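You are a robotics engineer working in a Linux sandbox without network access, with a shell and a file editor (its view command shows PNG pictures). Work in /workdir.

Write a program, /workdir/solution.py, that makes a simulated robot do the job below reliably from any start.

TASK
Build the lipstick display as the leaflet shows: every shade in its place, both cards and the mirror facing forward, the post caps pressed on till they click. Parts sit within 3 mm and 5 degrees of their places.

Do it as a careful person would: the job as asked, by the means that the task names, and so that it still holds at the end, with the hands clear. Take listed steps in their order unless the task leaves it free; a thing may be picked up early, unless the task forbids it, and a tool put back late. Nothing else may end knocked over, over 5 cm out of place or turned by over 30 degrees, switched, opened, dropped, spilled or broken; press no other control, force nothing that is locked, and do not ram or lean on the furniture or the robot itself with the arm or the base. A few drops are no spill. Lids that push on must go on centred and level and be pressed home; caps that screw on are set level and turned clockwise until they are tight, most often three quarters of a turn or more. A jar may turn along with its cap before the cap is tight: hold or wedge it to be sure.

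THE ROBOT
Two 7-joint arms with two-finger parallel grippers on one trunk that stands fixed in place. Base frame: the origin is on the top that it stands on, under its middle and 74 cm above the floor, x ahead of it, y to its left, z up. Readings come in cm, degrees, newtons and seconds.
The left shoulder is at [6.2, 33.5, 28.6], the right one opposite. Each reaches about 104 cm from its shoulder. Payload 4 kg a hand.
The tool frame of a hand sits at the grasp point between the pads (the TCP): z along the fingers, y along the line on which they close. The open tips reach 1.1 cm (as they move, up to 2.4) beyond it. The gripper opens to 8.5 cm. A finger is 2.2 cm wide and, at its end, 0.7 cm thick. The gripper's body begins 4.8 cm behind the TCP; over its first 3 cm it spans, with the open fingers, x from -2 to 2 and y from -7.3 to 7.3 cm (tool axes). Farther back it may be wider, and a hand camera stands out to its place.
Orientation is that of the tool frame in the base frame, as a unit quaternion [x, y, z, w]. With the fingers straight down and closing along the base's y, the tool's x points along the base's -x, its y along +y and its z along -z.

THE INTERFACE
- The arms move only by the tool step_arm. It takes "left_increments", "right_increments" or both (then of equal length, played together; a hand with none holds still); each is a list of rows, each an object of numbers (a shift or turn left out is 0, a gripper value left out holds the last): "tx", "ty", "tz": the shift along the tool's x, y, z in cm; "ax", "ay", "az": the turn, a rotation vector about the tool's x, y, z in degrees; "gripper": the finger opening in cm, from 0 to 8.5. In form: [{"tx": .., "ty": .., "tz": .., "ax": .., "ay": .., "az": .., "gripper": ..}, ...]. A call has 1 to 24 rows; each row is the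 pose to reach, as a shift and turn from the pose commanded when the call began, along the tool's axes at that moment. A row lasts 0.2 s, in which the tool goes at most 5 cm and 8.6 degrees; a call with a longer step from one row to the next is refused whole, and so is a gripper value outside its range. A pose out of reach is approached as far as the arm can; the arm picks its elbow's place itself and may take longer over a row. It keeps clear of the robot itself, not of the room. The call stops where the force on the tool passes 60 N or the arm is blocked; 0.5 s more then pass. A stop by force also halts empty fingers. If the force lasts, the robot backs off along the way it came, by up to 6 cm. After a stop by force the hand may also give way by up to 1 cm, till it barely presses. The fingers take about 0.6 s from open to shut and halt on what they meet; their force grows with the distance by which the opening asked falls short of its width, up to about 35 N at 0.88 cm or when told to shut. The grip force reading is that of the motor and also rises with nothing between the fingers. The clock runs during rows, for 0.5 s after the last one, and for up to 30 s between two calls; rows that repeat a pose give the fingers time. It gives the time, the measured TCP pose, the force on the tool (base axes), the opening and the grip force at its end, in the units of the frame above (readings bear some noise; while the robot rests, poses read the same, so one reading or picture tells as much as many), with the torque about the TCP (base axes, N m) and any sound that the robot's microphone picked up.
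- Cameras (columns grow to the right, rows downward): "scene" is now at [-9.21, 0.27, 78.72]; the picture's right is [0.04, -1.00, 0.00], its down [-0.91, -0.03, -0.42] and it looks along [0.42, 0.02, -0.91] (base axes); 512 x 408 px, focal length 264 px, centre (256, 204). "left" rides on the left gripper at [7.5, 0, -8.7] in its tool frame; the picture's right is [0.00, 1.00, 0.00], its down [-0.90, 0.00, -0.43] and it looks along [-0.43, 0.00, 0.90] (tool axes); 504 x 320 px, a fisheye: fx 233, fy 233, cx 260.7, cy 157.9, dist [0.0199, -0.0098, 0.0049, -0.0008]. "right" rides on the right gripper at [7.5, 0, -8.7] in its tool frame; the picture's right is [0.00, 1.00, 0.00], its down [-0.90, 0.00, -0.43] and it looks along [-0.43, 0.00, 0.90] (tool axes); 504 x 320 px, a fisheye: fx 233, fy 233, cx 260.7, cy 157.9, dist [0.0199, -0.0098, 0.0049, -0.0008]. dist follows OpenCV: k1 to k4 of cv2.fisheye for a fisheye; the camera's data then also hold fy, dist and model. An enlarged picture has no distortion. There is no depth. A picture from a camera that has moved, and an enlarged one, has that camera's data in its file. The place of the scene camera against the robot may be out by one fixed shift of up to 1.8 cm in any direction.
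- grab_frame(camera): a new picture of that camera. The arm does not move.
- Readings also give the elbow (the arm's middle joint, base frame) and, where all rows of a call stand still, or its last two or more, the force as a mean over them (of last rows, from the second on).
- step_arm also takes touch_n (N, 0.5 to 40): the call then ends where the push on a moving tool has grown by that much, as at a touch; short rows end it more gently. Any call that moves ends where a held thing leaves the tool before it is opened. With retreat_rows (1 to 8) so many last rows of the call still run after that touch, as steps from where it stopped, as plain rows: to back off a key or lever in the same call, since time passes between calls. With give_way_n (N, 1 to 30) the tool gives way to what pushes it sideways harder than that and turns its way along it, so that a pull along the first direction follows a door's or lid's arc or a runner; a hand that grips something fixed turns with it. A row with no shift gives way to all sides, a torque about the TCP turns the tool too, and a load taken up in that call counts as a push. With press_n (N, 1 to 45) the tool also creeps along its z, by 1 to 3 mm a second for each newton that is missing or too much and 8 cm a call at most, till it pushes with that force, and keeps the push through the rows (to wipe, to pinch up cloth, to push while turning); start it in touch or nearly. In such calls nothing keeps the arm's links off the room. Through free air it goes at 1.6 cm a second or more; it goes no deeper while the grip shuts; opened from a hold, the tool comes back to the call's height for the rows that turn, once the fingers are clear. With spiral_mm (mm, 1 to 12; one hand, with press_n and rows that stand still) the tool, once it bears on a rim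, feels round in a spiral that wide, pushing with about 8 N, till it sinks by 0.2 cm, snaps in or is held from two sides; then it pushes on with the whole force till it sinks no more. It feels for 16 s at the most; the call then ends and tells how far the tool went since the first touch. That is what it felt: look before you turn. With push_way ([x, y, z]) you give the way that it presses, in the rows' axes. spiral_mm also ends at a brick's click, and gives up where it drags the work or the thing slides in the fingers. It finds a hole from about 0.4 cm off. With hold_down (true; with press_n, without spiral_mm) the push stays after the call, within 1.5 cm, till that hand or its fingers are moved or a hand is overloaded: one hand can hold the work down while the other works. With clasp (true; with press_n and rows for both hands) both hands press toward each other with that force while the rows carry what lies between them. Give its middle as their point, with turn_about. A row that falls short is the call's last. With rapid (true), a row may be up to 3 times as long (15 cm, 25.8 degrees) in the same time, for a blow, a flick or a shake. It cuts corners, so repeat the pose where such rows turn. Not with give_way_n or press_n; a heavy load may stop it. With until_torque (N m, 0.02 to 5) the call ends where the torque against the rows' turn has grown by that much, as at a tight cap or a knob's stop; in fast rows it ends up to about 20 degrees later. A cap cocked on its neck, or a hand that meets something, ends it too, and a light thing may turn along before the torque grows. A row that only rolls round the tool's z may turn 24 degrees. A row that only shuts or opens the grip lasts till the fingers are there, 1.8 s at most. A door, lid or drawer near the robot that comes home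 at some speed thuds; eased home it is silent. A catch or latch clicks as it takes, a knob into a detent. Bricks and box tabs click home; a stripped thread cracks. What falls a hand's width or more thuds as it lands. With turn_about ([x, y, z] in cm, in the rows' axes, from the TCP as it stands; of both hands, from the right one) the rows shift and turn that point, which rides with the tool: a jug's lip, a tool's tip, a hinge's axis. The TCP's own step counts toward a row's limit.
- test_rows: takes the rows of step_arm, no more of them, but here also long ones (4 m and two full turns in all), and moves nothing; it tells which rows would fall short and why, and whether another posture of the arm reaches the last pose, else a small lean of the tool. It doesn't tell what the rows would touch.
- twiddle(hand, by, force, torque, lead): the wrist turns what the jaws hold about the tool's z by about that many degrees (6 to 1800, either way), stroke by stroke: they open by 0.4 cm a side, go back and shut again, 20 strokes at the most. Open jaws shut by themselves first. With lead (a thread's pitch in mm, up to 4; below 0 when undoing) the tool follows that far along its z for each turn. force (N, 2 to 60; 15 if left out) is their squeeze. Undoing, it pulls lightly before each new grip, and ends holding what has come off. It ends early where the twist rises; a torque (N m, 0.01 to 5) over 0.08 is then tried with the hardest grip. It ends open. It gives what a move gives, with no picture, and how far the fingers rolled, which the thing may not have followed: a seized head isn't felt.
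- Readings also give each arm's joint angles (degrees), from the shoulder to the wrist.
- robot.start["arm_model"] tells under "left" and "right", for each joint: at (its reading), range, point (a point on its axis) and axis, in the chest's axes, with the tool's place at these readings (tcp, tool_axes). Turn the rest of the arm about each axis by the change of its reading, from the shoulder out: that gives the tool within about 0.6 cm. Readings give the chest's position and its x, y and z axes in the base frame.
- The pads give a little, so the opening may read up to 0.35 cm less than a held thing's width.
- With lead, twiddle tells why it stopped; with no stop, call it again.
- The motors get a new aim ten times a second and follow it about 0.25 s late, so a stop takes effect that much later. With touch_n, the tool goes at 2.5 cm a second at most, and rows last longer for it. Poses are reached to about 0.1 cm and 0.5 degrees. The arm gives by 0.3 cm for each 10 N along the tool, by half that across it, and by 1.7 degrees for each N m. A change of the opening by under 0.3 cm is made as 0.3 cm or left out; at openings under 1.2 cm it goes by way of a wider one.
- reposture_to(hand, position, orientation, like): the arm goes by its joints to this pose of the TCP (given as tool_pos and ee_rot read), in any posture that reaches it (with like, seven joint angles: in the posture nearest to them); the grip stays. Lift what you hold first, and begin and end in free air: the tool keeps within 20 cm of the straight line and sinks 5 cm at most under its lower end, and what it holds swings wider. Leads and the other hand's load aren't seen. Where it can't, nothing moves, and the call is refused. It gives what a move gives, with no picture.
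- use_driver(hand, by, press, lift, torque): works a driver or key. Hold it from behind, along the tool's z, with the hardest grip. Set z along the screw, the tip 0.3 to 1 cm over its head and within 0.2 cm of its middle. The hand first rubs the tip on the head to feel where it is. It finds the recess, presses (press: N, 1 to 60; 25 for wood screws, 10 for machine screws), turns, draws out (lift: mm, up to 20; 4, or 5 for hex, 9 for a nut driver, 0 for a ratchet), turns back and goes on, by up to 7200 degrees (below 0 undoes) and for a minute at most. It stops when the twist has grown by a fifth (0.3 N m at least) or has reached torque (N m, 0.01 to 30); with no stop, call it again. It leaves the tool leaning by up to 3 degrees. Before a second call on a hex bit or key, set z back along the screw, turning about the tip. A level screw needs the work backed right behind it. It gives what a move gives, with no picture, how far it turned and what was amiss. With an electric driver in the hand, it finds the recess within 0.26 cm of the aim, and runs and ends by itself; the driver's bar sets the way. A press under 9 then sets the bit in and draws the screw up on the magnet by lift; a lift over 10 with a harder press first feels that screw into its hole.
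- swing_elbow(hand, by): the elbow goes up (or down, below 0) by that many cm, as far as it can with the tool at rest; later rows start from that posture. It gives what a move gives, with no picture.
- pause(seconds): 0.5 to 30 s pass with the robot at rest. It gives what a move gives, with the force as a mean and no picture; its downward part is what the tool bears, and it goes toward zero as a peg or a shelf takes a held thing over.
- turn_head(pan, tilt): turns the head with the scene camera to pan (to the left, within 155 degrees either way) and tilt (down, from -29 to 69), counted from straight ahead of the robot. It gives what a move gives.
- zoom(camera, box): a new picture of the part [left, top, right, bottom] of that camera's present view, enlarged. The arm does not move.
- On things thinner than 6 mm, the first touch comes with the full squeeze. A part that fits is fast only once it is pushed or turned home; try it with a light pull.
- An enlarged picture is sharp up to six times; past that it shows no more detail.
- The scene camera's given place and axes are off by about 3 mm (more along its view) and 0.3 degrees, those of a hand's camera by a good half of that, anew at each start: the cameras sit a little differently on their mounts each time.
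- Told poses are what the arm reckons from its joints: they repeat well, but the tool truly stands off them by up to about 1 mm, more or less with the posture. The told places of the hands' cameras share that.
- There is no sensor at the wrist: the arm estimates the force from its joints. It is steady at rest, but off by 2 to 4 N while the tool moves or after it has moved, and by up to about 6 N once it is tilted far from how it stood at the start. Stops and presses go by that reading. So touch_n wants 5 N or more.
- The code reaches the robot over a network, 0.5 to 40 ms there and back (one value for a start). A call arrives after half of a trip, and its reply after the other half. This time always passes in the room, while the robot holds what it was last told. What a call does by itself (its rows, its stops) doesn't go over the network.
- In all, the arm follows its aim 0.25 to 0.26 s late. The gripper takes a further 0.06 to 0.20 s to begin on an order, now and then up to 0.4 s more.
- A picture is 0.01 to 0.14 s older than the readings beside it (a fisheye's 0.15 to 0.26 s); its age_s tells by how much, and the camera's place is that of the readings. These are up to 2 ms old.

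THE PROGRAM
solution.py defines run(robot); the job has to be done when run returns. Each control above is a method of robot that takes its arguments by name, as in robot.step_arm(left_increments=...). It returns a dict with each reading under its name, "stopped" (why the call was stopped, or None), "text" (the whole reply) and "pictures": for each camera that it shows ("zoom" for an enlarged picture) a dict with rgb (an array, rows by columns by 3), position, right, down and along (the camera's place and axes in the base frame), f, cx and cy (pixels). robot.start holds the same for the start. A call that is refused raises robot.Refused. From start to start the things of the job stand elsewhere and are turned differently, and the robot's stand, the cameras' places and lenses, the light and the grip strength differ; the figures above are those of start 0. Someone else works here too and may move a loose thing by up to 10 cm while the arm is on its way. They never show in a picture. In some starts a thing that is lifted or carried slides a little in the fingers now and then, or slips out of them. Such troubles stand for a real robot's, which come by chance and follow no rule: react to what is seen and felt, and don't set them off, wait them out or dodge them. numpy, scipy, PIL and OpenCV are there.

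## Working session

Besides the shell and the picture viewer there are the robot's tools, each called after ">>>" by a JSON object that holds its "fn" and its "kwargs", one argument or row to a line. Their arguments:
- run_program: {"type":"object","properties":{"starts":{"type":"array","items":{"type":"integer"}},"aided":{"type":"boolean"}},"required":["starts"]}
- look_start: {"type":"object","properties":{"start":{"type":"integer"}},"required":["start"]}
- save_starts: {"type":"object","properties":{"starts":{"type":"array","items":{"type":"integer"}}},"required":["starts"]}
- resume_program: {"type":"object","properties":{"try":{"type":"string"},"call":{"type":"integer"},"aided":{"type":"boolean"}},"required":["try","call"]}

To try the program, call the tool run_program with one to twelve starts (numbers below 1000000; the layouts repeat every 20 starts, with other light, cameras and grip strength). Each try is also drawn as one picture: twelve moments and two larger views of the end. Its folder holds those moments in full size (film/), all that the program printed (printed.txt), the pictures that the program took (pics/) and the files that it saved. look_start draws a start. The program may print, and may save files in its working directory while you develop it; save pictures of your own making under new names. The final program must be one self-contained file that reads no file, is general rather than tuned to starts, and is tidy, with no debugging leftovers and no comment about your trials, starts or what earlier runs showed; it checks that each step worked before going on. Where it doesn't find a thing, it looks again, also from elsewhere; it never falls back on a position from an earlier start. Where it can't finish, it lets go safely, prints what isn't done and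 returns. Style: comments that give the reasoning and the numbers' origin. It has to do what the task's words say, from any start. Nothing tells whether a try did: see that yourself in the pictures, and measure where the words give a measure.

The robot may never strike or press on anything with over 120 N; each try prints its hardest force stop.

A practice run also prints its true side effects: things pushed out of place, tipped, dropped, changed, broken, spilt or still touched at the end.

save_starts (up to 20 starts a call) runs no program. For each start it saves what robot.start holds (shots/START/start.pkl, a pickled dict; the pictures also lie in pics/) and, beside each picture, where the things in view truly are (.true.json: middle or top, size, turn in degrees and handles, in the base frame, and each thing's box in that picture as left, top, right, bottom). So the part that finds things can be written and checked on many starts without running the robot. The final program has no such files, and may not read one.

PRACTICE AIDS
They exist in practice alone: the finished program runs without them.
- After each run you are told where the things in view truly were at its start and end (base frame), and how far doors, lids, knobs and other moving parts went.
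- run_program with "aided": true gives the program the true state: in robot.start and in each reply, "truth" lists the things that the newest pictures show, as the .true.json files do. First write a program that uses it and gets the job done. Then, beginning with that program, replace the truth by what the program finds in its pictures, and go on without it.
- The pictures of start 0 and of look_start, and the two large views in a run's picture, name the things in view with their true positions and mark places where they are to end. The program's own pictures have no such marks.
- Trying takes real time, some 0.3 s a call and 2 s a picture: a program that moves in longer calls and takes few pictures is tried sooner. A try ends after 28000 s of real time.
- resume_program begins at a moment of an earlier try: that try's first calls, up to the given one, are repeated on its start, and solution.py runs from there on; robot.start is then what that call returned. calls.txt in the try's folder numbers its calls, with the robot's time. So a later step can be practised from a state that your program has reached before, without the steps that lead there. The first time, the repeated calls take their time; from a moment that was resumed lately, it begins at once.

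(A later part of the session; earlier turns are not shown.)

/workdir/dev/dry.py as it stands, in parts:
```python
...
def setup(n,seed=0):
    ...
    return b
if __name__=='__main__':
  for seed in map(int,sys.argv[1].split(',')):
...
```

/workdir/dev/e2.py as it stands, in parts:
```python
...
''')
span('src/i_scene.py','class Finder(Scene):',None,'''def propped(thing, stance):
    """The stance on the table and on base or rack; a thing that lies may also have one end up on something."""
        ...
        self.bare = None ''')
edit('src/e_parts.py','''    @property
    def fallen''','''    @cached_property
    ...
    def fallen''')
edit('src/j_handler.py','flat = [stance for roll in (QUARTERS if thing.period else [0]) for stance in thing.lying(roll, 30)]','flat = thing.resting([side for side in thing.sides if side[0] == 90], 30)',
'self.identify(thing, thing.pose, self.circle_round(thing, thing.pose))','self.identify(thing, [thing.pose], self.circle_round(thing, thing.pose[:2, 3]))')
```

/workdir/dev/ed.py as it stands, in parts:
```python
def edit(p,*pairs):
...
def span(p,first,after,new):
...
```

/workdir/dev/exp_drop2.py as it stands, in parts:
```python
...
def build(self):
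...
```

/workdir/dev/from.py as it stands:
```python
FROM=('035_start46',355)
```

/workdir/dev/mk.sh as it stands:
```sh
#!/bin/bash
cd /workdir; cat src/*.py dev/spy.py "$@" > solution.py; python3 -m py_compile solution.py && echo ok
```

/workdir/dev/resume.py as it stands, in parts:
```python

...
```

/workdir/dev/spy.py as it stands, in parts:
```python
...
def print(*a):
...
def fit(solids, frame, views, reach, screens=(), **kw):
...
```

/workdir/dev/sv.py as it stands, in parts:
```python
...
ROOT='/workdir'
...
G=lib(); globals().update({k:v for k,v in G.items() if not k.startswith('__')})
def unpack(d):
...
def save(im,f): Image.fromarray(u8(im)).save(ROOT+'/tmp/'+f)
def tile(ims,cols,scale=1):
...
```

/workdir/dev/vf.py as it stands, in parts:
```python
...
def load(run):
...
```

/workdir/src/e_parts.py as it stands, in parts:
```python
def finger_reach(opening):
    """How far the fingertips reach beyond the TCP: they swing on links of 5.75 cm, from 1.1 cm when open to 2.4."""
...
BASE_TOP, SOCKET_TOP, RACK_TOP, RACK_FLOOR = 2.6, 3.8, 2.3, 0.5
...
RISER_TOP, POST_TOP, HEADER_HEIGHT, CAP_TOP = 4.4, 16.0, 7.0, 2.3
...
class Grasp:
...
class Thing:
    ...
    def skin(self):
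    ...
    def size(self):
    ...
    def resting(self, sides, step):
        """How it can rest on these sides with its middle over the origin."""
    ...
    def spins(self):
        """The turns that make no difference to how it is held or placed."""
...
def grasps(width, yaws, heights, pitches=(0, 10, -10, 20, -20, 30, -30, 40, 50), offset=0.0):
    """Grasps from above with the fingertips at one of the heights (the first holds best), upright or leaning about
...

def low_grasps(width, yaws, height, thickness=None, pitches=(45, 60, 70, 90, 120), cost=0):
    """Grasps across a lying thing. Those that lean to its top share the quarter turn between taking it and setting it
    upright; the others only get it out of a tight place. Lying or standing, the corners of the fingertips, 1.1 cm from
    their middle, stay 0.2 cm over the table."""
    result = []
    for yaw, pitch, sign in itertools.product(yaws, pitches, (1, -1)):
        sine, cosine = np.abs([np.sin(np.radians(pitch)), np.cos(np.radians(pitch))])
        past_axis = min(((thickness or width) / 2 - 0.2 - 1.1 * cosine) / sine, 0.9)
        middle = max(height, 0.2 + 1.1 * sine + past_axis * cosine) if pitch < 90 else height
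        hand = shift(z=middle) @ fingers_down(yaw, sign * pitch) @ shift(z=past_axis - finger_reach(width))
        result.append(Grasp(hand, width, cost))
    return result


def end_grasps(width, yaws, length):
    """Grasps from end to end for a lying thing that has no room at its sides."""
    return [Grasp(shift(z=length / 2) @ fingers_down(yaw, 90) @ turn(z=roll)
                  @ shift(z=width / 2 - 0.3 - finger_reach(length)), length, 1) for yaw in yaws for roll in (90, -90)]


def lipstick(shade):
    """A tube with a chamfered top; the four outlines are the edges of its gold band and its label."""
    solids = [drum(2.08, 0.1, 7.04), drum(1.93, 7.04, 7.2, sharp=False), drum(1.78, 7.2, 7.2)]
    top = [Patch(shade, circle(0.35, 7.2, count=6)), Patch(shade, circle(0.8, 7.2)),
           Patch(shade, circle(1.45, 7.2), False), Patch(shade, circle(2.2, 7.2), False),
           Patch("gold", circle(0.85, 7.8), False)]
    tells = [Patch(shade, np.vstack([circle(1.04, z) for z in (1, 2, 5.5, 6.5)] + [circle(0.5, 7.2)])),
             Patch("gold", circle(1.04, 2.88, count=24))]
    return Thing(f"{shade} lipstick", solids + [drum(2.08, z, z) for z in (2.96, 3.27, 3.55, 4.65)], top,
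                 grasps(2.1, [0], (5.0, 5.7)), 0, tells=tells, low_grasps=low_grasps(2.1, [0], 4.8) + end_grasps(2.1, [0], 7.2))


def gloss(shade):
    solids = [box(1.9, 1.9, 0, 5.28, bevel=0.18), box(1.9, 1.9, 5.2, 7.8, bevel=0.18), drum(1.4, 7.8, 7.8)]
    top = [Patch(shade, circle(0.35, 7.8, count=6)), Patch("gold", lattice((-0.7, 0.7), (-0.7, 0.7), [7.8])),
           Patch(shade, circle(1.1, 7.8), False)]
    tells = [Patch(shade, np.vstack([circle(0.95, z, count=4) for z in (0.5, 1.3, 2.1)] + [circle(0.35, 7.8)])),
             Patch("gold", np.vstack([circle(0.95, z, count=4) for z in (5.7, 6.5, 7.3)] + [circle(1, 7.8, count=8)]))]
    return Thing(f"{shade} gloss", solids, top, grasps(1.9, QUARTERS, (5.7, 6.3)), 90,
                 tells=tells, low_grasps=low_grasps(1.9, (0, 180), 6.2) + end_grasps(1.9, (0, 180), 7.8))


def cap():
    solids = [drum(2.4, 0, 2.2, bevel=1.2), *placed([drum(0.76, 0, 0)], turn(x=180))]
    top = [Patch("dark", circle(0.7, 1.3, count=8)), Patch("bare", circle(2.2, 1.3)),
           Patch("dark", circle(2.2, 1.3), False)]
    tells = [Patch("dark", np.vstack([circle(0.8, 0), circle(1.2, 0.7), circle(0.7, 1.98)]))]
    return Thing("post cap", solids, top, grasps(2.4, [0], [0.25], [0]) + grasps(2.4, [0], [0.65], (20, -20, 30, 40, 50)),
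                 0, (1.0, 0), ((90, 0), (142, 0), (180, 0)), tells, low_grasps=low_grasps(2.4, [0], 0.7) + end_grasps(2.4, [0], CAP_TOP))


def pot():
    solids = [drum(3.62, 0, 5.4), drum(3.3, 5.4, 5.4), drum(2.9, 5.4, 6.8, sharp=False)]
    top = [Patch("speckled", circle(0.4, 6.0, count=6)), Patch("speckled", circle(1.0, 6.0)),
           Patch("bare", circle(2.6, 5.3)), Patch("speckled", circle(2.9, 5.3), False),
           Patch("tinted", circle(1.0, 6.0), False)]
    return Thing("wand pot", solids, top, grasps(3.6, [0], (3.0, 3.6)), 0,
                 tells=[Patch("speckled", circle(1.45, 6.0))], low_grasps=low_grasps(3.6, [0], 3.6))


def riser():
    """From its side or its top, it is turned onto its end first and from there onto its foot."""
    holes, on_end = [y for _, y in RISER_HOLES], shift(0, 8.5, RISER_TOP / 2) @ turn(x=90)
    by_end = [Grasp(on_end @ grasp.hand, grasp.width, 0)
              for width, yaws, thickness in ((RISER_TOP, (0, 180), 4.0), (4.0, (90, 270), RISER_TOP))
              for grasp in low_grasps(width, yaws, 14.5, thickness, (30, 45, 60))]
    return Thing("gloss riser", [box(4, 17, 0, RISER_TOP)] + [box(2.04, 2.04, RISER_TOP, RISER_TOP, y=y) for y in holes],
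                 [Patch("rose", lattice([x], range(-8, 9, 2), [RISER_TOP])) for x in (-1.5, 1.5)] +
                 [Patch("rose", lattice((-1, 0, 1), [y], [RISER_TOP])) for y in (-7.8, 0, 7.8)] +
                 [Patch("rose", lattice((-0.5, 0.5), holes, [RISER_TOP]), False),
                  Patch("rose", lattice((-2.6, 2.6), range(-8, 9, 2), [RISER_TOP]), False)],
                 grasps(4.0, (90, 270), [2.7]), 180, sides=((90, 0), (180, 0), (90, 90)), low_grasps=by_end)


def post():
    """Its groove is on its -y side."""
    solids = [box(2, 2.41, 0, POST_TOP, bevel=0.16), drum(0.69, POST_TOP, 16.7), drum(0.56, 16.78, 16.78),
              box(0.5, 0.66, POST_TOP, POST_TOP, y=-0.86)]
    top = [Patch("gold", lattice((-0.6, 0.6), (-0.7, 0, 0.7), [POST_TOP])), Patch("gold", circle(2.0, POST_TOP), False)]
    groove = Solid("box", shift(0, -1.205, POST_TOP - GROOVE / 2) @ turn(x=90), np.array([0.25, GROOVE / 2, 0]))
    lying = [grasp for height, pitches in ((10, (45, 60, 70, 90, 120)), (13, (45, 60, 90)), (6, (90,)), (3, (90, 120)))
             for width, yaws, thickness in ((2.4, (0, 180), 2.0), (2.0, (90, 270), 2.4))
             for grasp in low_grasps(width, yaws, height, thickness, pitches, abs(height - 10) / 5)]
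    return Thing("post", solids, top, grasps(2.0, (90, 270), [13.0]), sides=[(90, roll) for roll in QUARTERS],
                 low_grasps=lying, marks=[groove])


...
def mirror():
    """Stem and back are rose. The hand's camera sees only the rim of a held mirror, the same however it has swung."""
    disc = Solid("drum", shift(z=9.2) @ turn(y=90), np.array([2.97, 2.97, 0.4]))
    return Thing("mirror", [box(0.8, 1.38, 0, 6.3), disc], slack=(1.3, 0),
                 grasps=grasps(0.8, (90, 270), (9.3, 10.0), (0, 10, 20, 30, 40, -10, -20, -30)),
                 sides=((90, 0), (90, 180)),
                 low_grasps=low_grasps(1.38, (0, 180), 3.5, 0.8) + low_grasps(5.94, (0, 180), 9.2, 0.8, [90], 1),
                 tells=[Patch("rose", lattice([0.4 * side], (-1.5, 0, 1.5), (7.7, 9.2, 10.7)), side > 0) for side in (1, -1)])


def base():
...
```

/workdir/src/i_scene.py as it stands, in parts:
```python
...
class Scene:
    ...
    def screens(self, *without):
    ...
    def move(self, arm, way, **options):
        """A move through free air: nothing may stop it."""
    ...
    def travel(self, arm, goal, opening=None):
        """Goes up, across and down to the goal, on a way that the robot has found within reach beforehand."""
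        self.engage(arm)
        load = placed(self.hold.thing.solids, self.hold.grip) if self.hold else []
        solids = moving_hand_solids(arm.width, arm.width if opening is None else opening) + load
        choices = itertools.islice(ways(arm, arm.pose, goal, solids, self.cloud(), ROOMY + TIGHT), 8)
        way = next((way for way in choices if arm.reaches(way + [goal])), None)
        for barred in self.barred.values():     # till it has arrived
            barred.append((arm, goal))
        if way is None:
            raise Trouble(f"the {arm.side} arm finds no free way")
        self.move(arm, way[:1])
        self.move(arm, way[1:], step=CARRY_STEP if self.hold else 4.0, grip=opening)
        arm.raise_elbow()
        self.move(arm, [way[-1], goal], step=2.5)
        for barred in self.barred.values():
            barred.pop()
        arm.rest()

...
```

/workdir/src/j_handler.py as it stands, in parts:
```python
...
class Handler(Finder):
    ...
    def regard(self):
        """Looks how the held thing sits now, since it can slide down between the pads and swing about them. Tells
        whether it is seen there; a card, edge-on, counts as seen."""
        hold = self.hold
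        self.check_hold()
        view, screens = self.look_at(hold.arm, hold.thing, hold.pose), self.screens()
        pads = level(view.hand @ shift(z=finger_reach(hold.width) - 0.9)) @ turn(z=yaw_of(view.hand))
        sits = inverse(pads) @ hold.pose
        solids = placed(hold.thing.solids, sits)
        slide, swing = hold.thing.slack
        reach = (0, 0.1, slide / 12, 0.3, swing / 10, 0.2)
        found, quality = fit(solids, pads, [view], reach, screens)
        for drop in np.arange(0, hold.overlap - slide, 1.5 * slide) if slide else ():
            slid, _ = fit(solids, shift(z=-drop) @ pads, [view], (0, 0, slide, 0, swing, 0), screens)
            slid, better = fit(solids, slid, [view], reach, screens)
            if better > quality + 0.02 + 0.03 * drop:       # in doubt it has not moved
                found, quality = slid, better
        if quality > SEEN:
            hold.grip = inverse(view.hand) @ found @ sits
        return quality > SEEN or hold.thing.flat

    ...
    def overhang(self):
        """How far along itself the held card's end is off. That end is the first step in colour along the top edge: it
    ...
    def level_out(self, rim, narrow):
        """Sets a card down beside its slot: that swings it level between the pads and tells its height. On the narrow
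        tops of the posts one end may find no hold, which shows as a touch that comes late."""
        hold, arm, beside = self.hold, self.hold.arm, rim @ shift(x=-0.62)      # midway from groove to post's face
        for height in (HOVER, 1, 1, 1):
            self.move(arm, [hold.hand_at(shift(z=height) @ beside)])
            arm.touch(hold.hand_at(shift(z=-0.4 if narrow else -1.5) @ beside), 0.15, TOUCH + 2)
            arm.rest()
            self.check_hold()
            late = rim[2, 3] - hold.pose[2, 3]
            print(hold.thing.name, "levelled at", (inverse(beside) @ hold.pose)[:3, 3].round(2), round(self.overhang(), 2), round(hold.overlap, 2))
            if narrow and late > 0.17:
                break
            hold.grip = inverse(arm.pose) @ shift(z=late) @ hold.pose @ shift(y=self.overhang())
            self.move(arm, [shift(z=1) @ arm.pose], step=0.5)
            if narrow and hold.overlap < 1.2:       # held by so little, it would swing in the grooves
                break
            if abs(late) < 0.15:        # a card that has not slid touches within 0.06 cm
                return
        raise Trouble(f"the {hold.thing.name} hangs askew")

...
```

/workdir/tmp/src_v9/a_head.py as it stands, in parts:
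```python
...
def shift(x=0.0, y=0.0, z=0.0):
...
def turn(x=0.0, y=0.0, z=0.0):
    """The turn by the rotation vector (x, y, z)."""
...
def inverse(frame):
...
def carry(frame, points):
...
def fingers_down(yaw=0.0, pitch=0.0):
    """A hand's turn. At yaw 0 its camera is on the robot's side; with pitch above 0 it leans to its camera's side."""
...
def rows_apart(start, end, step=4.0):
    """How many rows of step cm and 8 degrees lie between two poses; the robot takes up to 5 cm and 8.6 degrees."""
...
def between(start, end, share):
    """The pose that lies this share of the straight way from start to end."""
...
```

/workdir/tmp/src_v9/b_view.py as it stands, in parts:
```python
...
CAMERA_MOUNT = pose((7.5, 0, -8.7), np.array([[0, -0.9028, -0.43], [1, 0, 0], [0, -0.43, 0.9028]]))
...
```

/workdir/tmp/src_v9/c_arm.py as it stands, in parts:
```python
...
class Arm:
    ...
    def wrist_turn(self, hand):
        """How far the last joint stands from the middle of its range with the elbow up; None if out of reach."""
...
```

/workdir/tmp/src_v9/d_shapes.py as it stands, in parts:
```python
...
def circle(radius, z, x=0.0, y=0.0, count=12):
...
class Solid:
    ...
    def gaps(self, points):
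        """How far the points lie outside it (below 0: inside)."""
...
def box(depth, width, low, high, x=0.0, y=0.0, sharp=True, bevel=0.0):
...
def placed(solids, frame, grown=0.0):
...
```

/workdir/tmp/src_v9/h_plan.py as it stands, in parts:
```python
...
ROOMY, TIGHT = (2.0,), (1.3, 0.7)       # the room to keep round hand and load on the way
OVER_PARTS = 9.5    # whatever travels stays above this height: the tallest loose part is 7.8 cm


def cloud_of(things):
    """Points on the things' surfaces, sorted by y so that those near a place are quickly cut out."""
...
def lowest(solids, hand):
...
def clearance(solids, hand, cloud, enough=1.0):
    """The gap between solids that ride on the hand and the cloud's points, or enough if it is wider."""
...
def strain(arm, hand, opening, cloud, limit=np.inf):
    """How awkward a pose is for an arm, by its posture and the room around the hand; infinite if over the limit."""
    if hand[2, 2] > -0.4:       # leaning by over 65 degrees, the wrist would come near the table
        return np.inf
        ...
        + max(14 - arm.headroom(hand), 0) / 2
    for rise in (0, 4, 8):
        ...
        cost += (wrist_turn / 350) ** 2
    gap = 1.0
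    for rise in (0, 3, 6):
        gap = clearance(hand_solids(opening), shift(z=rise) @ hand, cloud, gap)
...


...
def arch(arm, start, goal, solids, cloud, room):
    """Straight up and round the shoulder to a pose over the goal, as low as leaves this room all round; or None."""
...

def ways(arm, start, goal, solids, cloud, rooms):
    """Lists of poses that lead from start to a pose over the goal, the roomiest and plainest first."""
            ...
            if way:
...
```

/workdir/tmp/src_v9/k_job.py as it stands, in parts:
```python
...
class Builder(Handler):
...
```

```bash
cd /workdir/dev && cat > e_tmp.py <<'EOF'
from ed import *
edit('src/j_handler.py','for drop in np.arange(0, hold.overlap - slide, 1.5 * slide) if slide else ():','for drop in (0, 1.5 * slide)[:1 + (hold.overlap > slide + 0.5)] if slide else ():')
EOF
python3 e_tmp.py; cat > reg2.py <<'EOF'
from sv import *
import re
n=0
for f in sorted(sum((glob.glob(f'{ROOT}/runs/{r}*/fits.pkl') for r in sys.argv[1:]),[])):
    F=pickle.load(open(f,'rb'))
    for i,d in enumerate(F):
        if not (d['who'].startswith('regard') and d['reach'][2]>=1): continue
        a,c=F[i-1],F[i+1]; slide=d['reach'][2]; solids=[Solid(*s) for s in d['solids']]; scr=[Solid(*s) for s in d['screens']]; v=[unpack(d['views'][0])]
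        q=c['q'] if c['q']>a['q']+.02 else a['q']; old=c if c['q']>a['q']+.02 else a
        s,_=fit(solids,shift(z=-1.5*slide)@d['frame'],v,d['reach'],scr); s,b=fit(solids,s,v,a['reach'],scr); n+=1
        dz=(inverse(old['result'])@s)[2,3]
        if b>q-0.03 and abs(dz)>.15: print(f.split('/')[-2],i,d['name'],'old q',round(q,2),'new',round(b,2),'dz',round(dz,2),old['gap'][:32],flush=True)
print(n)
EOF
(python3 reg2.py 034 > ../tmp/r1.txt 2>&1 &  python3 reg2.py 035 027 > ../tmp/r2.txt 2>&1; wait); cat ../tmp/r1.txt ../tmp/r2.txt | cut -c1-130 | head -70
```

```text
034_start42 119 orange gloss old q 0.92 new 0.98 dz -3.12 
034_start44 114 pink gloss old q 0.0 new 0.0 dz -1.95 
034_start44 156 purple gloss old q 0.0 new 0.0 dz -1.95 
246
027_start38 58 post cap old q 0.36 new 0.34 dz -0.94 
027_start38 61 post cap old q 0.4 new 0.42 dz -2.25 
027_start38 65 post cap old q 0.4 new 0.5 dz -1.12 
027_start39 67 post cap old q 0.64 new 0.71 dz -0.98 
035_start45 42 post old q 0.59 new 0.84 dz -2.8 TRUE gap [ 0.09 -0.07 -2.72] til
035_start45 45 post old q 0.62 new 0.85 dz -1.32 TRUE gap [ 0.14 -0.02 -1.25] til
035_start46 105 pink gloss old q 0.0 new 0.0 dz -1.95 TRUE gap [ 0.2  -0.12 -0.  ] til
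035_start47 111 pink gloss old q 0.0 new 0.0 dz -1.95 TRUE gap [ 0.16 -0.04  0.01] til
341
```

```bash
cd /workdir/dev && cat > e_tmp.py <<'EOF'
from ed import *
edit('src/j_handler.py','(0, 1.5 * slide)[:1 + (hold.overlap > slide + 0.5)]','(0, 2)[:1 + (hold.overlap > 2.5)]','0.02 + 0.03 * drop','0.02 + 0.08 * drop')
EOF
python3 e_tmp.py; grep -B8 -A6 "fit#113 " ../runs/034_start44/log.txt | cut -c1-170; grep -h "regard.* q 0\.[0-3]" ../runs/03[45]*/log.txt | cut -c1-150
```

```text
[651 788s]  fit#108 regard/lower pink gloss d [-0.   -0.01  0.  ] [-0.11  0.02  0.02] q 0.88 
[651 788s]  REGARD pink gloss foot moved [ 0.   -0.06 -0.01] [-0.19  0.01 -0.04] 
[654 790s]  fit#109 regard/lower pink gloss d [ 0. -0. -0.] [-0.04  0.24  0.01] q 0.66 
[654 790s]  fit#111 regard/lower pink gloss d [-0.   -0.   -0.01] [-0.05  0.37  0.01] q 0.66 
[654 790s]  REGARD pink gloss foot moved [-0.02 -0.01  0.01] [-0.13  0.2  -0.05] 
[655 790s]  fit#112 sight pink gloss d [0. 0. 0.] [0. 0. 0.] q 0.0 
[658 795s]  step l 10 {'touch_n': 6} pos [24.26  0.08 12.64] F [0.7 0.3 1.6] [0.12 0.02 0.02] w 1.89 43.8 |  
[659 797s]  step l 10 {'touch_n': 6} pos [24.29  0.13 11.43] F [0.8 0.3 2.7] [-0.02  0.14  0.1 ] w 1.89 44.1 | stopped in row 9 (left hand): TOUCH 
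[661 798s]  fit#113 regard/sink pink gloss d [0. 0. 0.] [0. 0. 0.] q 0.0 
[661 798s]  fit#115 regard/sink pink gloss d [0. 0. 0.] [0. 0. 0.] q 0.0 
[661 798s]  REGARD pink gloss foot moved [-0.01 -0.01 -0.01] [ 0.03 -0.04  0.06] 
[661 798s] PRINT pink gloss foot at [ 0.08 -0.02  0.01] 0.02
[665 802s]  fit#116 let_go pink gloss d [ 0.07 -0.03  0.  ] [0.   0.   0.15] q 0.9 
[665 802s] PLAN orange gloss [ 29.03 -48.31   0.  ] yaw -31.6 tilt 0.0 -> right pick yaw 148 to [24. -4.  3.] 0 put yaw 180 lean 0 cost 3.4
[671 815s]   reposture_to  [-56.  13.  48.  87.  -9.  85.  14.] -> [-85.  10.  11.  86.  -2.  84.   6.] moved [-0.01  0.    0.02]
[491 563s]  fit#73 regard/lower post cap d [ 0.   -0.02 -0.09] [-0.01 -0.   -0.  ] q 0.26 
[661 798s]  fit#113 regard/sink pink gloss d [0. 0. 0.] [0. 0. 0.] q 0.0 
[661 798s]  fit#115 regard/sink pink gloss d [0. 0. 0.] [0. 0. 0.] q 0.0 
[806 988s]  fit#155 regard/sink purple gloss d [0. 0. 0.] [0. 0. 0.] q 0.0 
[806 988s]  fit#157 regard/sink purple gloss d [0. 0. 0.] [0. 0. 0.] q 0.0 
[564 642s]  fit#87 regard/set_riser gloss riser d [ 0.   -0.08 -0.02] [-0.16 -1.02 -0.28] q 0.34 TRUE gap [-0.   -0.14 -0.41] tilt 9 yaw -90.0
[604 698s]  fit#97 regard/lower pink gloss d [ 0.   -0.   -0.01] [-0.05  0.27  0.01] q 0.31 TRUE gap [ 0.19 -0.1  -0.25] tilt 0 yaw -91.0
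[614 708s]  fit#104 regard/sink pink gloss d [0. 0. 0.] [0. 0. 0.] q 0.0 TRUE gap [ 0.2  -0.12 -0.  ] tilt 0 yaw -91.0
[614 708s]  fit#106 regard/sink pink gloss d [0. 0. 0.] [0. 0. 0.] q 0.0 TRUE gap [ 0.2  -0.12 -0.  ] tilt 0 yaw -91.0
[622 740s]  fit#110 regard/sink pink gloss d [0. 0. 0.] [0. 0. 0.] q 0.0 TRUE gap [ 0.16 -0.04  0.01] tilt 0 yaw -91.0
[622 740s]  fit#112 regard/sink pink gloss d [0. 0. 0.] [0. 0. 0.] q 0.0 TRUE gap [ 0.16 -0.04  0.01] tilt 0 yaw -91.0
```

```bash
cd /workdir/dev && cat dry3.py; cat all.sh; grep -h -B1 "slipped out" ../runs/0{17,18,20,21,22,23,27,34,35}*/log.txt | grep "step" | sed 's/.*pos//' | cut -c1-30 | tr '\n' ' '
```

```text
# share of fallen poses that have no grasp at all:  python dry3.py seed kinds count
from dry import *
seed=int(sys.argv[1]); kinds=sys.argv[2].split(','); N=int(sys.argv[3]); res={k:[] for k in kinds}; BAD=[]
for n in range(20):
    rng=np.random.default_rng(1000*seed+n); b=setup(n,0); take=b.take; seen=set()
    def dtake(thing,plan):
        k=next((k for k in kinds if thing.name.endswith(k)),None)
        if k and thing not in seen:
            seen.add(thing); home=thing.pose; cloud=b.cloud(thing)
            for _ in range(N):
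                for _ in range(3000):
                    way=(plan.place-home)[:2,3]; at=home[:2,3]+unit(way)*min(rng.uniform(0,20),norm(way))+rng.normal(0,2+thing.size.max()/4,2)
                    st=thing.resting([thing.sides[rng.integers(len(thing.sides))]],7)
                    P=shift(*at)@st[rng.integers(len(st))]
                    if clearance(thing.solids,shift(z=.25)@P,cloud)>.1 and -6<at[0]<60 and abs(at[1])<57 and min(s.gaps(np.r_[at,.5]) for s in b.screens(thing))>0: break
                ok=any(strain(a,P@s@g.hand,min(g.width+1.1,8.5),cloud)<np.inf for g in thing.low_grasps for a in b.arms for s in thing.spins())
                res[k].append(ok)
                if not ok: BAD.append(dict(n=n,poses=[t.pose for t in b.things],index=b.things.index(thing),P=P))
        take(thing,plan)
    b.take=dtake; b.survey=lambda:None; b.build()
print({k:f'{len(v)-sum(v)}/{len(v)}' for k,v in res.items()}); pickle.dump(BAD,open(f'{ROOT}/tmp/bad3_{kinds[0]}.pkl','wb'))
#!/bin/bash
cd /workdir/dev; export OMP_NUM_THREADS=1 OPENBLAS_NUM_THREADS=1
python3 dry.py $1 0 2 4 6 8 10 12 14 16 18 > ../tmp/d1.txt 2>&1 &
python3 dry.py $1 1 3 5 7 9 11 13 15 17 19 > ../tmp/d2.txt 2>&1; wait; cat ../tmp/d1.txt ../tmp/d2.txt | awk '{ if (NF>3) print; else n++ } END {print n, "clean"}'
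 [46.68 13.09 26.73] F [-0.8 -  [ 42.4  -37.12  21.05] F [-1.  [20.29  5.96 40.58] F [-0.8 -  [24.27 49.04 14.8 ] F [-2.  -  [ 34.56 -19.96  28.99] F [ 2.  [45.03  0.37 28.9 ] F [2.4 2.  [57.32 22.65  7.81] F [ 1.     [ -1.92 -22.6   33.95] F [-0.  [31.18 24.44 23.48] F [-0.5    [ 45.29 -42.7   11.17] F [-0.  [ 37.44 -42.73  28.95] F [-1.  [46.41 53.75 23.33] F [0.7 0.  [18.36 67.07  7.91] F [ 1.     [ 42.64 -10.42  27.85] F [-0.  [25.46 -6.   17.78] F [1.9 5.  [42.94 26.92 25.8 ] F [ 1.7   
```

```bash
cd /workdir/dev && cat > e_tmp.py <<'EOF'
from ed import *
span('src/h_plan.py','def ways(',None,'''def sagged(arm, way, start, goal, solids, cloud):
    """An arch with each pose as low as leaves room all round, and with slopes of 3 cm from one pose to the next."""
    def free(hand):
        return lowest(solids, hand) > OVER_PARTS and arm.wrist_turn(hand) is not None \\
            and clearance(solids, hand, cloud, ROOMY[0] + 0.1) > ROOMY[0]

    lows = np.array([next(low for low in itertools.count(hand[2, 3], -1) if not free(shift(z=low - 1 - hand[2, 3]) @ hand))
                     for hand in way])
    lows[[0, -1]] = np.maximum(lows[[0, -1]], (start[2, 3], goal[2, 3]))
    steps = np.arange(len(way))
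    return [shift(z=min(np.max(lows - 3 * np.abs(steps - i)) - hand[2, 3], 0)) @ hand for i, hand in enumerate(way)]


def ways(arm, start, goal, solids, cloud, rooms, low=False):
    """Lists of poses that lead from start to a pose over the goal, the roomiest and plainest first. A load is best
    carried low, where a fall does least harm."""
    outs, backs = (lru_cache(partial(sidestep, arm, hand, solids, cloud)) for hand in (start, goal))
    for room, out, back in itertools.product(rooms, (0, 8, 16), (0, 8, 16)):
        if outs(out) is not None and backs(back) is not None:
            ends = ([start] + outs(out))[-1], ([goal] + backs(back))[-1]
            if way := arch(arm, *ends, solids, cloud, room):
                if low:
                    yield outs(out) + sagged(arm, way, *ends, solids, cloud) + backs(back)[::-1]
                yield outs(out) + way + backs(back)[::-1]
''')
edit('src/i_scene.py','ROOMY + TIGHT), 8)','ROOMY + TIGHT, bool(load)), 12)')
edit('src/h_plan.py','''    gap = 1.0
    for rise in (0, 3, 6):''','''    cost += 1.5 * (clearance([SIGHT_LINE], hand, cloud, 0.3) < 0.3)
    gap = 1.0
    for rise in (0, 3, 6):''','''the tallest loose part is 7.8 cm
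''','''the tallest loose part is 7.8 cm
# The first 10 cm of the way from a hand's camera to what its fingers hold.
SIGHT_LINE = placed([box(0.2, 0.2, 0, 10)], shift(*CAMERA_MOUNT[:3, 3]) @ turn(y=-30))[0]
''')
EOF
python3 e_tmp.py; cat > dry4.py <<'EOF'
# where loads are, 1 to 6 s after their lift
from dry import *
import collections
R=collections.defaultdict(list); mode=sys.argv[1]
if mode=='old': G['sagged']=lambda arm,way,*a:way
for n in map(int,sys.argv[2:]):
    b=setup(n,0); move=b.move; T=[0,None]
    def mv(arm,way,step=4.0,**o):
        h=b.hold
        if h:
            if T[1] is not h: T[:]=[0,h]
            last=arm.pose
            for g in way:
                c=max(int(np.ceil(rows_apart(last,g,step))),1)
                for i in range(c):
                    T[0]+=.2
                    if 1<T[0]<7:
                        P=between(last,g,(i+1)/c)@h.grip; m=carry(P,h.thing.middle); q=carry(inverse(b.base.pose),m)
                        R[h.thing.name.split()[-1]].append((carry(P,h.thing.corners)[:,2].min(),abs(q[0])<9 and abs(q[1])<16.5,-1<q[0]<10 and abs(q[1])<16.5))
                last=g
            T[0]+=.5
        move(arm,way,step=step,**o)
    b.move=mv; b.survey=lambda:None; t0=time.time(); b.build(); print(n,len(b.done),b.takes,round(time.time()-t0),end='; ')
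print()
for k,v in R.items(): print(k,np.mean(v,0).round(2),end='; ')
print()
EOF
export OMP_NUM_THREADS=1 OPENBLAS_NUM_THREADS=1; (python3 dry4.py old {0..9} > ../tmp/r1.txt 2>&1 &  python3 dry4.py new {0..9} > ../tmp/r2.txt 2>&1; wait); cat ../tmp/r1.txt ../tmp/r2.txt
```

```text
0 19 19 6; 1 19 19 7; 2 19 19 6; 3 19 19 7; 4 19 21 27; 5 19 19 5; 6 19 20 8; 7 19 19 8; 8 19 19 8; 9 19 20 15; 
post [15.73  0.    0.  ]; card [10.93  0.    0.  ]; cap [13.84  0.2   0.07]; riser [16.72  0.13  0.03]; gloss [19.37  0.15  0.15]; mirror [19.43  0.19  0.36]; strip [18.21  0.01  0.01]; pot [14.05  0.13  0.04]; lipstick [14.5   0.22  0.07]; 
0 19 19 6; 1 19 19 7; 2 19 19 7; 3 19 19 8; 4 19 21 27; 5 19 19 6; 6 19 20 8; 7 19 19 8; 8 19 19 8; 9 19 20 16; 
post [13.77  0.    0.  ]; card [9.28 0.   0.  ]; cap [11.55  0.19  0.05]; riser [11.16  0.15  0.04]; gloss [11.88  0.14  0.14]; mirror [14.53  0.18  0.38]; strip [15.77  0.    0.  ]; pot [10.11  0.15  0.05]; lipstick [10.88  0.21  0.07]; 
```

```bash
cd /workdir && echo "FROM=('035_start47',355)" > dev/from.py && cat > dev/only.py <<'EOF'

_steps = Builder.steps
def steps(self):
    for parts, supports in _steps(self):
        yield {t: a for t, a in parts.items() if any(w in t.name for w in ONLY)}, supports
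Builder.steps = steps
EOF
echo "ONLY=('header','strip')" >> dev/from.py; dev/mk.sh dev/from.py dev/resume.py dev/only.py
```

```text
ok
```

>>> {"fn": "resume_program", "kwargs": {
  "try": "035_start47",
  "call": 355,
  "aided": true
}}

```text
start 47: the program ran to its end; ended at 542 s after 129 calls; force stops 0; side effects: none; picture: runs/043_start47/film.png
truly, at the start (base frame, cm): grooved post middle [37.0, 45.0, 8.9], turned -90.0 degrees; grooved post middle [37.0, 39.0, 8.9], turned -90.0 degrees; header card middle [41.3, 36.5, 4.0], turned -90.0 degrees; shade strip middle [32.7, 36.5, 2.4], turned -90.0 degrees; round mirror middle [37.0, 29.5, 6.6], turned -90.0 degrees; gloss riser middle [22.3, 38.8, 2.2], turned -86.0 degrees; wand pot middle [49.3, 28.5, 3.4], turned -174.0 degrees; red tester lipstick middle [12.7, -2.9, 3.6], turned -72.0 degrees; orange tester lipstick middle [20.1, -27.1, 3.6], turned 93.0 degrees; pink tester lipstick middle [23.7, -38.1, 3.6], turned -97.0 degrees; purple tester lipstick middle [20.0, -22.5, 3.6], turned 142.0 degrees; beige tester lipstick middle [29.8, -20.2, 3.6], turned -179.0 degrees; brown tester lipstick middle [18.6, -41.5, 3.6], turned 144.0 degrees; pink tester gloss middle [24.8, -31.6, 3.9], turned -91.0 degrees; orange tester gloss middle [30.2, -26.3, 3.9], turned -74.0 degrees; red tester gloss middle [37.9, -20.2, 3.9], turned -114.0 degrees
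truly, at the end (base frame, cm): grooved post middle [34.2, 15.5, 9.2], turned -90.0 degrees; grooved post middle [34.2, -7.5, 9.2], turned 90.0 degrees; header card middle [34.3, 3.9, 13.1], turned -90.0 degrees; shade strip middle [20.8, 4.0, 2.7], turned -90.0 degrees; round mirror middle [37.0, 29.5, 6.6], turned -90.0 degrees; gloss riser middle [22.3, 38.8, 2.2], turned -86.0 degrees; wand pot middle [49.3, 28.5, 3.4], turned -174.0 degrees; red tester lipstick middle [12.7, -2.9, 3.6], turned -72.0 degrees; orange tester lipstick middle [20.1, -27.1, 3.6], turned 93.0 degrees; pink tester lipstick middle [23.7, -38.1, 3.6], turned -97.0 degrees; purple tester lipstick middle [20.0, -22.5, 3.6], turned 142.0 degrees; beige tester lipstick middle [29.8, -20.2, 3.6], turned -179.0 degrees; brown tester lipstick middle [18.6, -41.5, 3.6], turned 144.0 degrees; pink tester gloss middle [24.8, -31.6, 3.9], turned -91.0 degrees; orange tester gloss middle [30.2, -26.3, 3.9], turned -74.0 degrees; red tester gloss middle [37.9, -20.2, 3.9], turned -114.0 degrees
Not done: mirror, gloss riser, pink gloss, orange gloss, red gloss, purple gloss, red lipstick, orange lipstick, pink lipstick, purple lipstick, beige lipstick, brown lipstick, wand pot, post cap, post cap.
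```

```bash
cd /workdir && grep "PRINT\|let_go\|REGARD\|PLAN" runs/043_start47/log.txt | cut -c1-170
```

```text
[0 0s] PLAN header card [41.22 36.45  0.5 ] yaw -0.2 tilt 0.0 -> left pick yaw -90 to [34.  4. 10.] 0 put yaw -90 lean 0 cost 2.1
[26 427s]  REGARD header card foot moved [ 0.03 -0.02  0.  ] [ 0.03 -0.03  0.12] TRUE gap [ 0.08  0.19 -2.26] tilt 2 yaw -90.0
[31 432s] PRINT header card levelled at [-0.08 -0.05  2.24] -0.22 4.16
[37 437s] PRINT header card levelled at [ 0.02 -0.08 -0.07] 0.26 2.01
[42 440s]  REGARD header card foot moved [-0.03 -0.03 -0.01] [-0.03 -0.07 -0.09] TRUE gap [ 0.1  -0.03 -0.01] tilt 1 yaw -90.0
[51 455s]  REGARD header card foot moved [0.04 0.02 0.03] [ 0.06 -0.04  0.07] TRUE gap [0.07 0.08 0.05] tilt 0 yaw -90.0
[51 455s] PRINT header card foot at [ 0.02 -0.12  0.05] 0.09
[62 464s]  fit#8 let_go header card d [0.   0.01 0.  ] [ 0.    0.   -0.44] q 0.98 TRUE gap [ 0.09 -0.12 -0.  ] tilt 0 yaw -90.0
[62 464s] PLAN shade strip [32.62 36.49  0.5 ] yaw -0.2 tilt 0.0 -> left pick yaw -90 to [21.  4.  1.] 0 put yaw -90 lean 0 cost 2.9
[93 500s]  REGARD shade strip foot moved [0.   0.01 0.05] [ 0.03 -0.09  0.29] TRUE gap [ 0.15  0.   -0.06] tilt 0 yaw -89.0
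[99 509s] PRINT shade strip levelled at [ 0.05 -0.07  0.05] 0.02 1.39
[104 512s]  REGARD shade strip foot moved [0.03 0.02 0.  ] [-0.03 -0.1   0.15] TRUE gap [ 0.08 -0.07  0.05] tilt 0 yaw -90.0
[111 520s]  REGARD shade strip foot moved [-0.03  0.01 -0.  ] [ 0.06 -0.01  0.06] TRUE gap [ 0.06 -0.08  0.04] tilt 0 yaw -90.0
[111 520s] PRINT shade strip foot at [ 0.04  0.05 -0.04] -0.03
[122 528s]  fit#18 let_go shade strip d [ 0.03 -0.06  0.  ] [0.   0.   0.02] q 0.9 TRUE gap [ 0.14 -0.05  0.  ] tilt 0 yaw -90.0
[129 542s] PRINT Not done: mirror, gloss riser, pink gloss, orange gloss, red gloss, purple gloss, red lipstick, orange lipstick, pink lipstick, purple lipstick, beige li
```

```bash
cd /workdir/dev && cat > e_tmp.py <<'EOF'
from ed import *
edit('src/j_handler.py','''            hold.grip = inverse(arm.pose) @ shift(z=late) @ hold.pose @ shift(y=self.overhang())
''','''            hold.grip = inverse(arm.pose) @ shift(z=late) @ hold.pose
            hold.grip = hold.grip @ shift(y=self.overhang())
''')
EOF
python3 e_tmp.py; cat > dry5.py <<'EOF'
# fallen poses drawn from the carried paths, incl. on the base; which have no grasp now / once the table is clear
from dry import *
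import collections
seed=int(sys.argv[1]); res=collections.defaultdict(list); BAD=[]
for n in map(int,sys.argv[2:]):
    rng=np.random.default_rng(1000*seed+n); b=setup(n,0); move=b.move; T=[0,None]; SN=[]
    def mv(arm,way,step=4.0,**o):
        h=b.hold
        if h:
            if T[1] is not h: T[:]=[0,h]; SN.append((h.thing,[t.pose for t in b.things],[]))
            last=arm.pose
            for g in way:
                c=max(int(np.ceil(rows_apart(last,g,step))),1)
                for i in range(c):
                    T[0]+=.2
                    if 1<T[0]<7: SN[-1][2].append(carry(between(last,g,(i+1)/c)@h.grip,h.thing.middle))
                last=g
            T[0]+=.5
        move(arm,way,step=step,**o)
    b.move=mv; b.survey=lambda:None; b.build(); final=[t.pose for t in b.things]
    for thing,poses,pts in SN:
        if thing.flat or not pts: continue
        for t,p in zip(b.things,poses): t.pose=p
        cloud=b.cloud(thing); scr=[s for s in b.screens(thing) if s.half.all()]
        later=[(f if t is not thing else None) if t in b.loose+b.racked and not (thing in b.posts and t in [b.header]+b.caps) and not (thing is b.riser and t in b.glosses) else p for t,p,f in zip(b.things,poses,final)]
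        for _ in range(3):
            for _ in range(3000):
                at=pts[rng.integers(len(pts))][:2]+rng.normal(0,1.5+thing.size.max()/4,2)
                st=thing.resting([thing.sides[rng.integers(len(thing.sides))]],7); P=shift(*at)@st[rng.integers(len(st))]; z=0
                for top,other in ((BASE_TOP,b.base),(RACK_TOP,b.rack)):
                    if other.solids[0].gaps(carry(inverse(other.pose),np.r_[at,1]))<0: z=top
                P=shift(z=z)@P
                if clearance(thing.solids,shift(z=.25)@P,cloud)>.1 and -10<at[0]<70 and abs(at[1])<70 and min(s.gaps(np.r_[at,z+.5]) for s in scr)>0: break
            ok=lambda cloud:any(strain(a,P@s@g.hand,min(g.width+1.1,8.5),cloud)<np.inf for g in thing.low_grasps for a in b.arms for s in thing.spins())
            now=ok(cloud); end=now
            if not now:
                for t,p in zip(b.things,later): t.pose=p
                end=ok(b.cloud(thing))
                for t,p in zip(b.things,poses): t.pose=p
                BAD.append(dict(n=n,poses=poses,index=b.things.index(thing),P=P,end=end))
            res[thing.name.split()[-1]].append((1,z==BASE_TOP,not now,not end,not end and z==BASE_TOP))
print({k:np.sum(v,0).tolist() for k,v in res.items()}, np.sum(sum(res.values(),[]),0)); pickle.dump(BAD,open(f'{ROOT}/tmp/bad5_{sys.argv[2]}.pkl','wb'))
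EOF
export OMP_NUM_THREADS=1 OPENBLAS_NUM_THREADS=1; (python3 dry5.py 1 {0..9} > ../tmp/r1.txt 2>&1 &  python3 dry5.py 1 {10..19} > ../tmp/r2.txt 2>&1; wait); cat ../tmp/r1.txt ../tmp/r2.txt
```

```text
{'post': [60, 0, 13, 8, 0], 'cap': [60, 12, 16, 11, 2], 'riser': [36, 5, 4, 3, 1], 'gloss': [123, 6, 29, 19, 3], 'mirror': [30, 2, 2, 1, 0], 'pot': [30, 3, 2, 2, 1], 'lipstick': [180, 18, 17, 14, 9]} [519  46  83  58  16]
{'post': [60, 1, 10, 7, 0], 'cap': [60, 18, 10, 8, 1], 'riser': [36, 4, 2, 2, 1], 'gloss': [120, 14, 21, 7, 4], 'mirror': [30, 3, 3, 3, 2], 'pot': [30, 4, 3, 2, 1], 'lipstick': [180, 16, 17, 12, 6]} [516  60  66  41  15]
```

```bash
cd /workdir/dev && cat > bad5.py <<'EOF'
from dry import *
B=[d for f in ('0','10') for d in pickle.load(open(f'{ROOT}/tmp/bad5_{f}.pkl','rb'))]
def topview(b,thing,P,half=20,S=4):
    c=carry(P,thing.middle)[:2]; im=np.full((2*half*S,2*half*S,3),235,'uint8')
    px=lambda p:np.int32((half-(p[:,1::-1]-c[::-1]))*S)
    for t in [b.base,b.rack,b.leaflet,b.body]+b.racked+b.loose:
        F=P if t is thing else t.pose
        if F is None: continue
        for s in t.solids:
            if s.half.all(): 
                pts=carry(F,s.skin(1)); g=int(200-8*min(pts[:,2].max(),22))
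                if t is not thing: cv2.fillConvexPoly(im,cv2.convexHull(px(pts)),(g,g,g))
    cv2.fillConvexPoly(im,cv2.convexHull(px(carry(P,thing.skin))),(255,0,0)); cv2.circle(im,tuple(px(carry(P,[[0,0,thing.size[2]]]))[0]),2,(0,0,255),-1)
    cv2.putText(im,f'{thing.name.split()[-1]} {c[0]:.0f},{c[1]:.0f}',(2,12),0,.4,(0,110,0)); im[-1]=0; im[:,-1]=0; return im
if __name__=='__main__':
    b=setup(0); ims=[]
    for d in B:
        if d['end']: continue
        for t,p in zip(b.things,d['poses']): t.pose=p
        ims.append(topview(b,b.things[d['index']],d['P'],18))
    save(tile(ims[:70],10),'a.png')
EOF
rm -f ../tmp/a.png; python3 bad5.py
```

```text
(no output)
```

View /workdir/tmp/a.png

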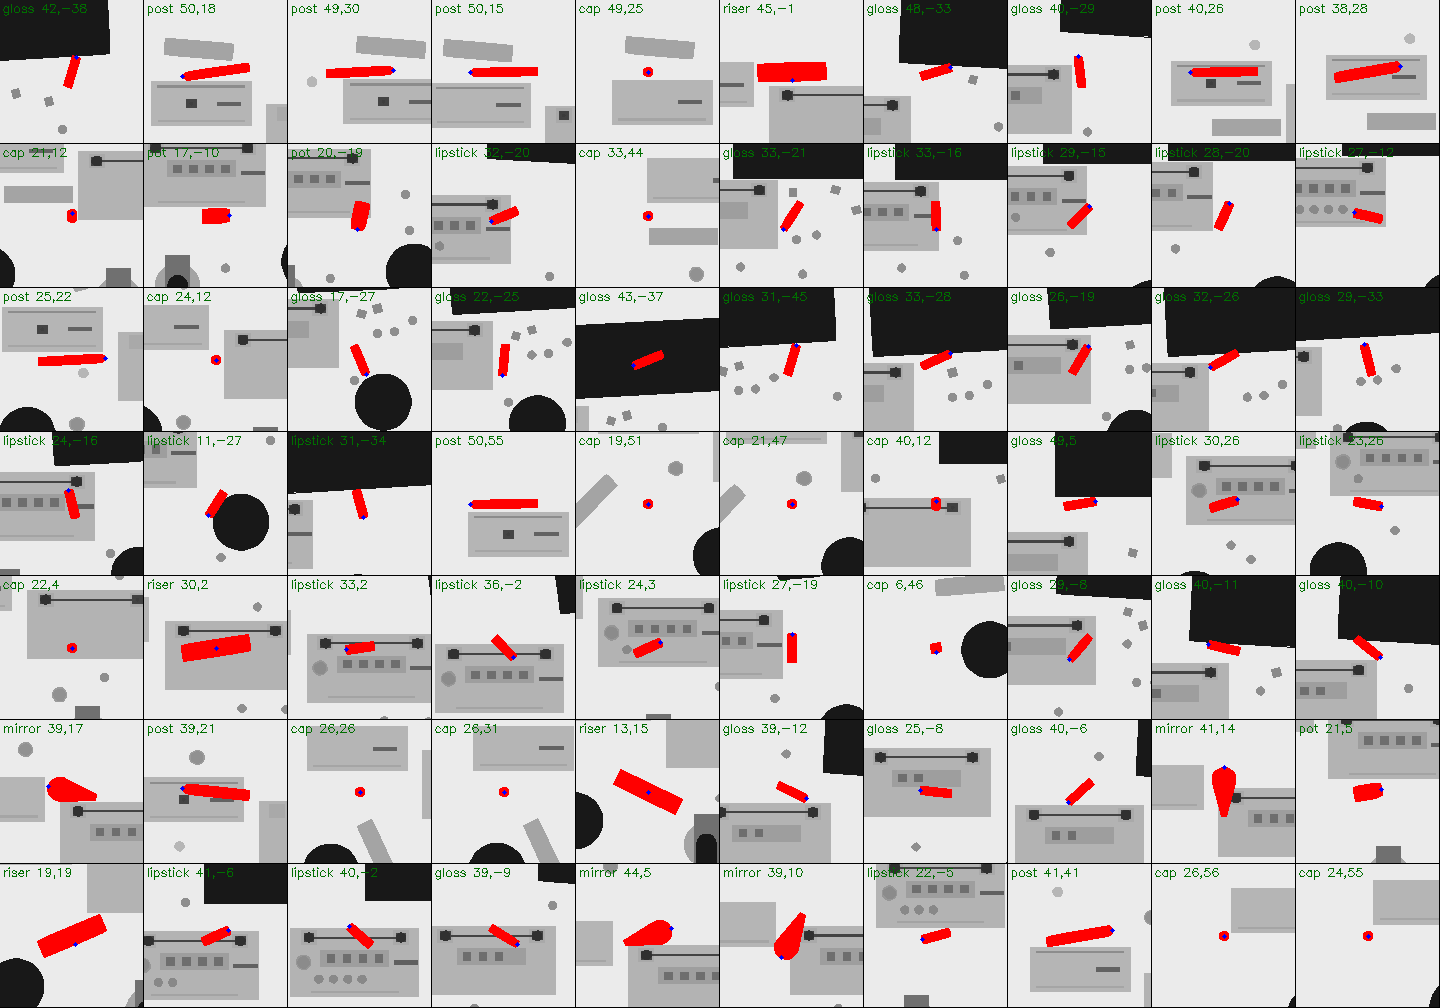

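```bash
cd /workdir/dev && cat > e_tmp.py <<'EOF'
from ed import *
span('src/e_parts.py','def low_grasps(','def end_grasps(','''def low_grasps(width, yaws, heights, thickness=None, pitches=(45, 60, 70, 90, 120, 140)):
    """Grasps across a lying thing, best at the first of the heights. Those that lean to its top share the quarter turn
    between taking it and setting it upright; the others only get it out of a tight place. Lying or standing, the
    corners of the fingertips, 1.1 cm from their middle, stay 0.2 cm over the table."""
    result = []
    for height, yaw, pitch, sign in itertools.product(heights, yaws, pitches, (1, -1)):
        sine, cosine = np.abs([np.sin(np.radians(pitch)), np.cos(np.radians(pitch))])
        past_axis = min(((thickness or width) / 2 - 0.2 - 1.1 * cosine) / sine, 0.9)
        middle = max(height, 0.2 + 1.1 * sine + past_axis * cosine) if pitch < 90 else height
        hand = shift(z=middle) @ fingers_down(yaw, sign * pitch) @ shift(z=past_axis - finger_reach(width))
        result.append(Grasp(hand, width, heights.index(height) / 2))
    return result


''')
edit('src/e_parts.py','''grasps(2.1, [0], (5.0, 5.7)), 0, tells=tells, low_grasps=low_grasps(2.1, [0], 4.8) + end_grasps(2.1, [0], 7.2))''',
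'''grasps(2.1, [0], (5.0, 5.7)), 0, tells=tells,
                 low_grasps=low_grasps(2.1, [0], (4.8, 6.3, 3.0, 1.0)) + end_grasps(2.1, [0], 7.2))''',
'low_grasps(1.9, (0, 180), 6.2)','low_grasps(1.9, (0, 180), (6.2, 3.8, 1.2))',
'''tells, low_grasps=low_grasps(2.4, [0], 0.7) + end_grasps(2.4, [0], CAP_TOP))''','''tells,
                 low_grasps(2.4, [0], [0.7]) + end_grasps(2.4, [0], CAP_TOP))''',
'low_grasps(3.6, [0], 3.6)','low_grasps(3.6, [0], (3.6, 1.3))',
'low_grasps(width, yaws, 14.5, thickness, (30, 45, 60))]','low_grasps(width, yaws, (14.5, 8.5, 2.5), thickness, (30, 45, 60, 90, 120))]',
'Grasp(on_end @ grasp.hand, grasp.width, 0)','Grasp(on_end @ grasp.hand, grasp.width, grasp.cost)',
'''    lying = [grasp for height, pitches in ((10, (45, 60, 70, 90, 120)), (13, (45, 60, 90)), (6, (90,)), (3, (90, 120)))
             for width, yaws, thickness in ((2.4, (0, 180), 2.0), (2.0, (90, 270), 2.4))
             for grasp in low_grasps(width, yaws, height, thickness, pitches, abs(height - 10) / 5)]
''','''    lying = [grasp for width, yaws, thickness in ((2.4, (0, 180), 2.0), (2.0, (90, 270), 2.4))
             for grasp in low_grasps(width, yaws, (10, 13, 6, 3, 15, 1), thickness, (45, 60, 70, 90, 120))]
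''',
'low_grasps(1.38, (0, 180), 3.5, 0.8) + low_grasps(5.94, (0, 180), 9.2, 0.8, [90], 1)','low_grasps(1.38, (0, 180), (3.5, 1.2), 0.8) + low_grasps(5.94, (0, 180), [9.2], 0.8, [90])')
EOF
python3 e_tmp.py; export OMP_NUM_THREADS=1 OPENBLAS_NUM_THREADS=1; (python3 dry5.py 1 {0..9} > ../tmp/r1.txt 2>&1 &  python3 dry5.py 1 {10..19} > ../tmp/r2.txt 2>&1; wait); cat ../tmp/r1.txt ../tmp/r2.txt; rm -f ../tmp/a.png; python3 bad5.py
```

```text
{'post': [60, 0, 8, 5, 0], 'cap': [60, 12, 4, 2, 1], 'riser': [36, 5, 2, 2, 1], 'gloss': [123, 6, 6, 4, 1], 'mirror': [30, 2, 1, 1, 0], 'pot': [30, 3, 1, 1, 0], 'lipstick': [180, 18, 5, 5, 3]} [519  46  27  20   6]
{'post': [60, 1, 8, 5, 0], 'cap': [60, 18, 3, 1, 1], 'riser': [36, 4, 1, 1, 1], 'gloss': [120, 14, 11, 5, 3], 'mirror': [30, 3, 1, 1, 0], 'pot': [30, 4, 2, 1, 0], 'lipstick': [180, 16, 9, 7, 2]} [516  60  35  21   7]
```

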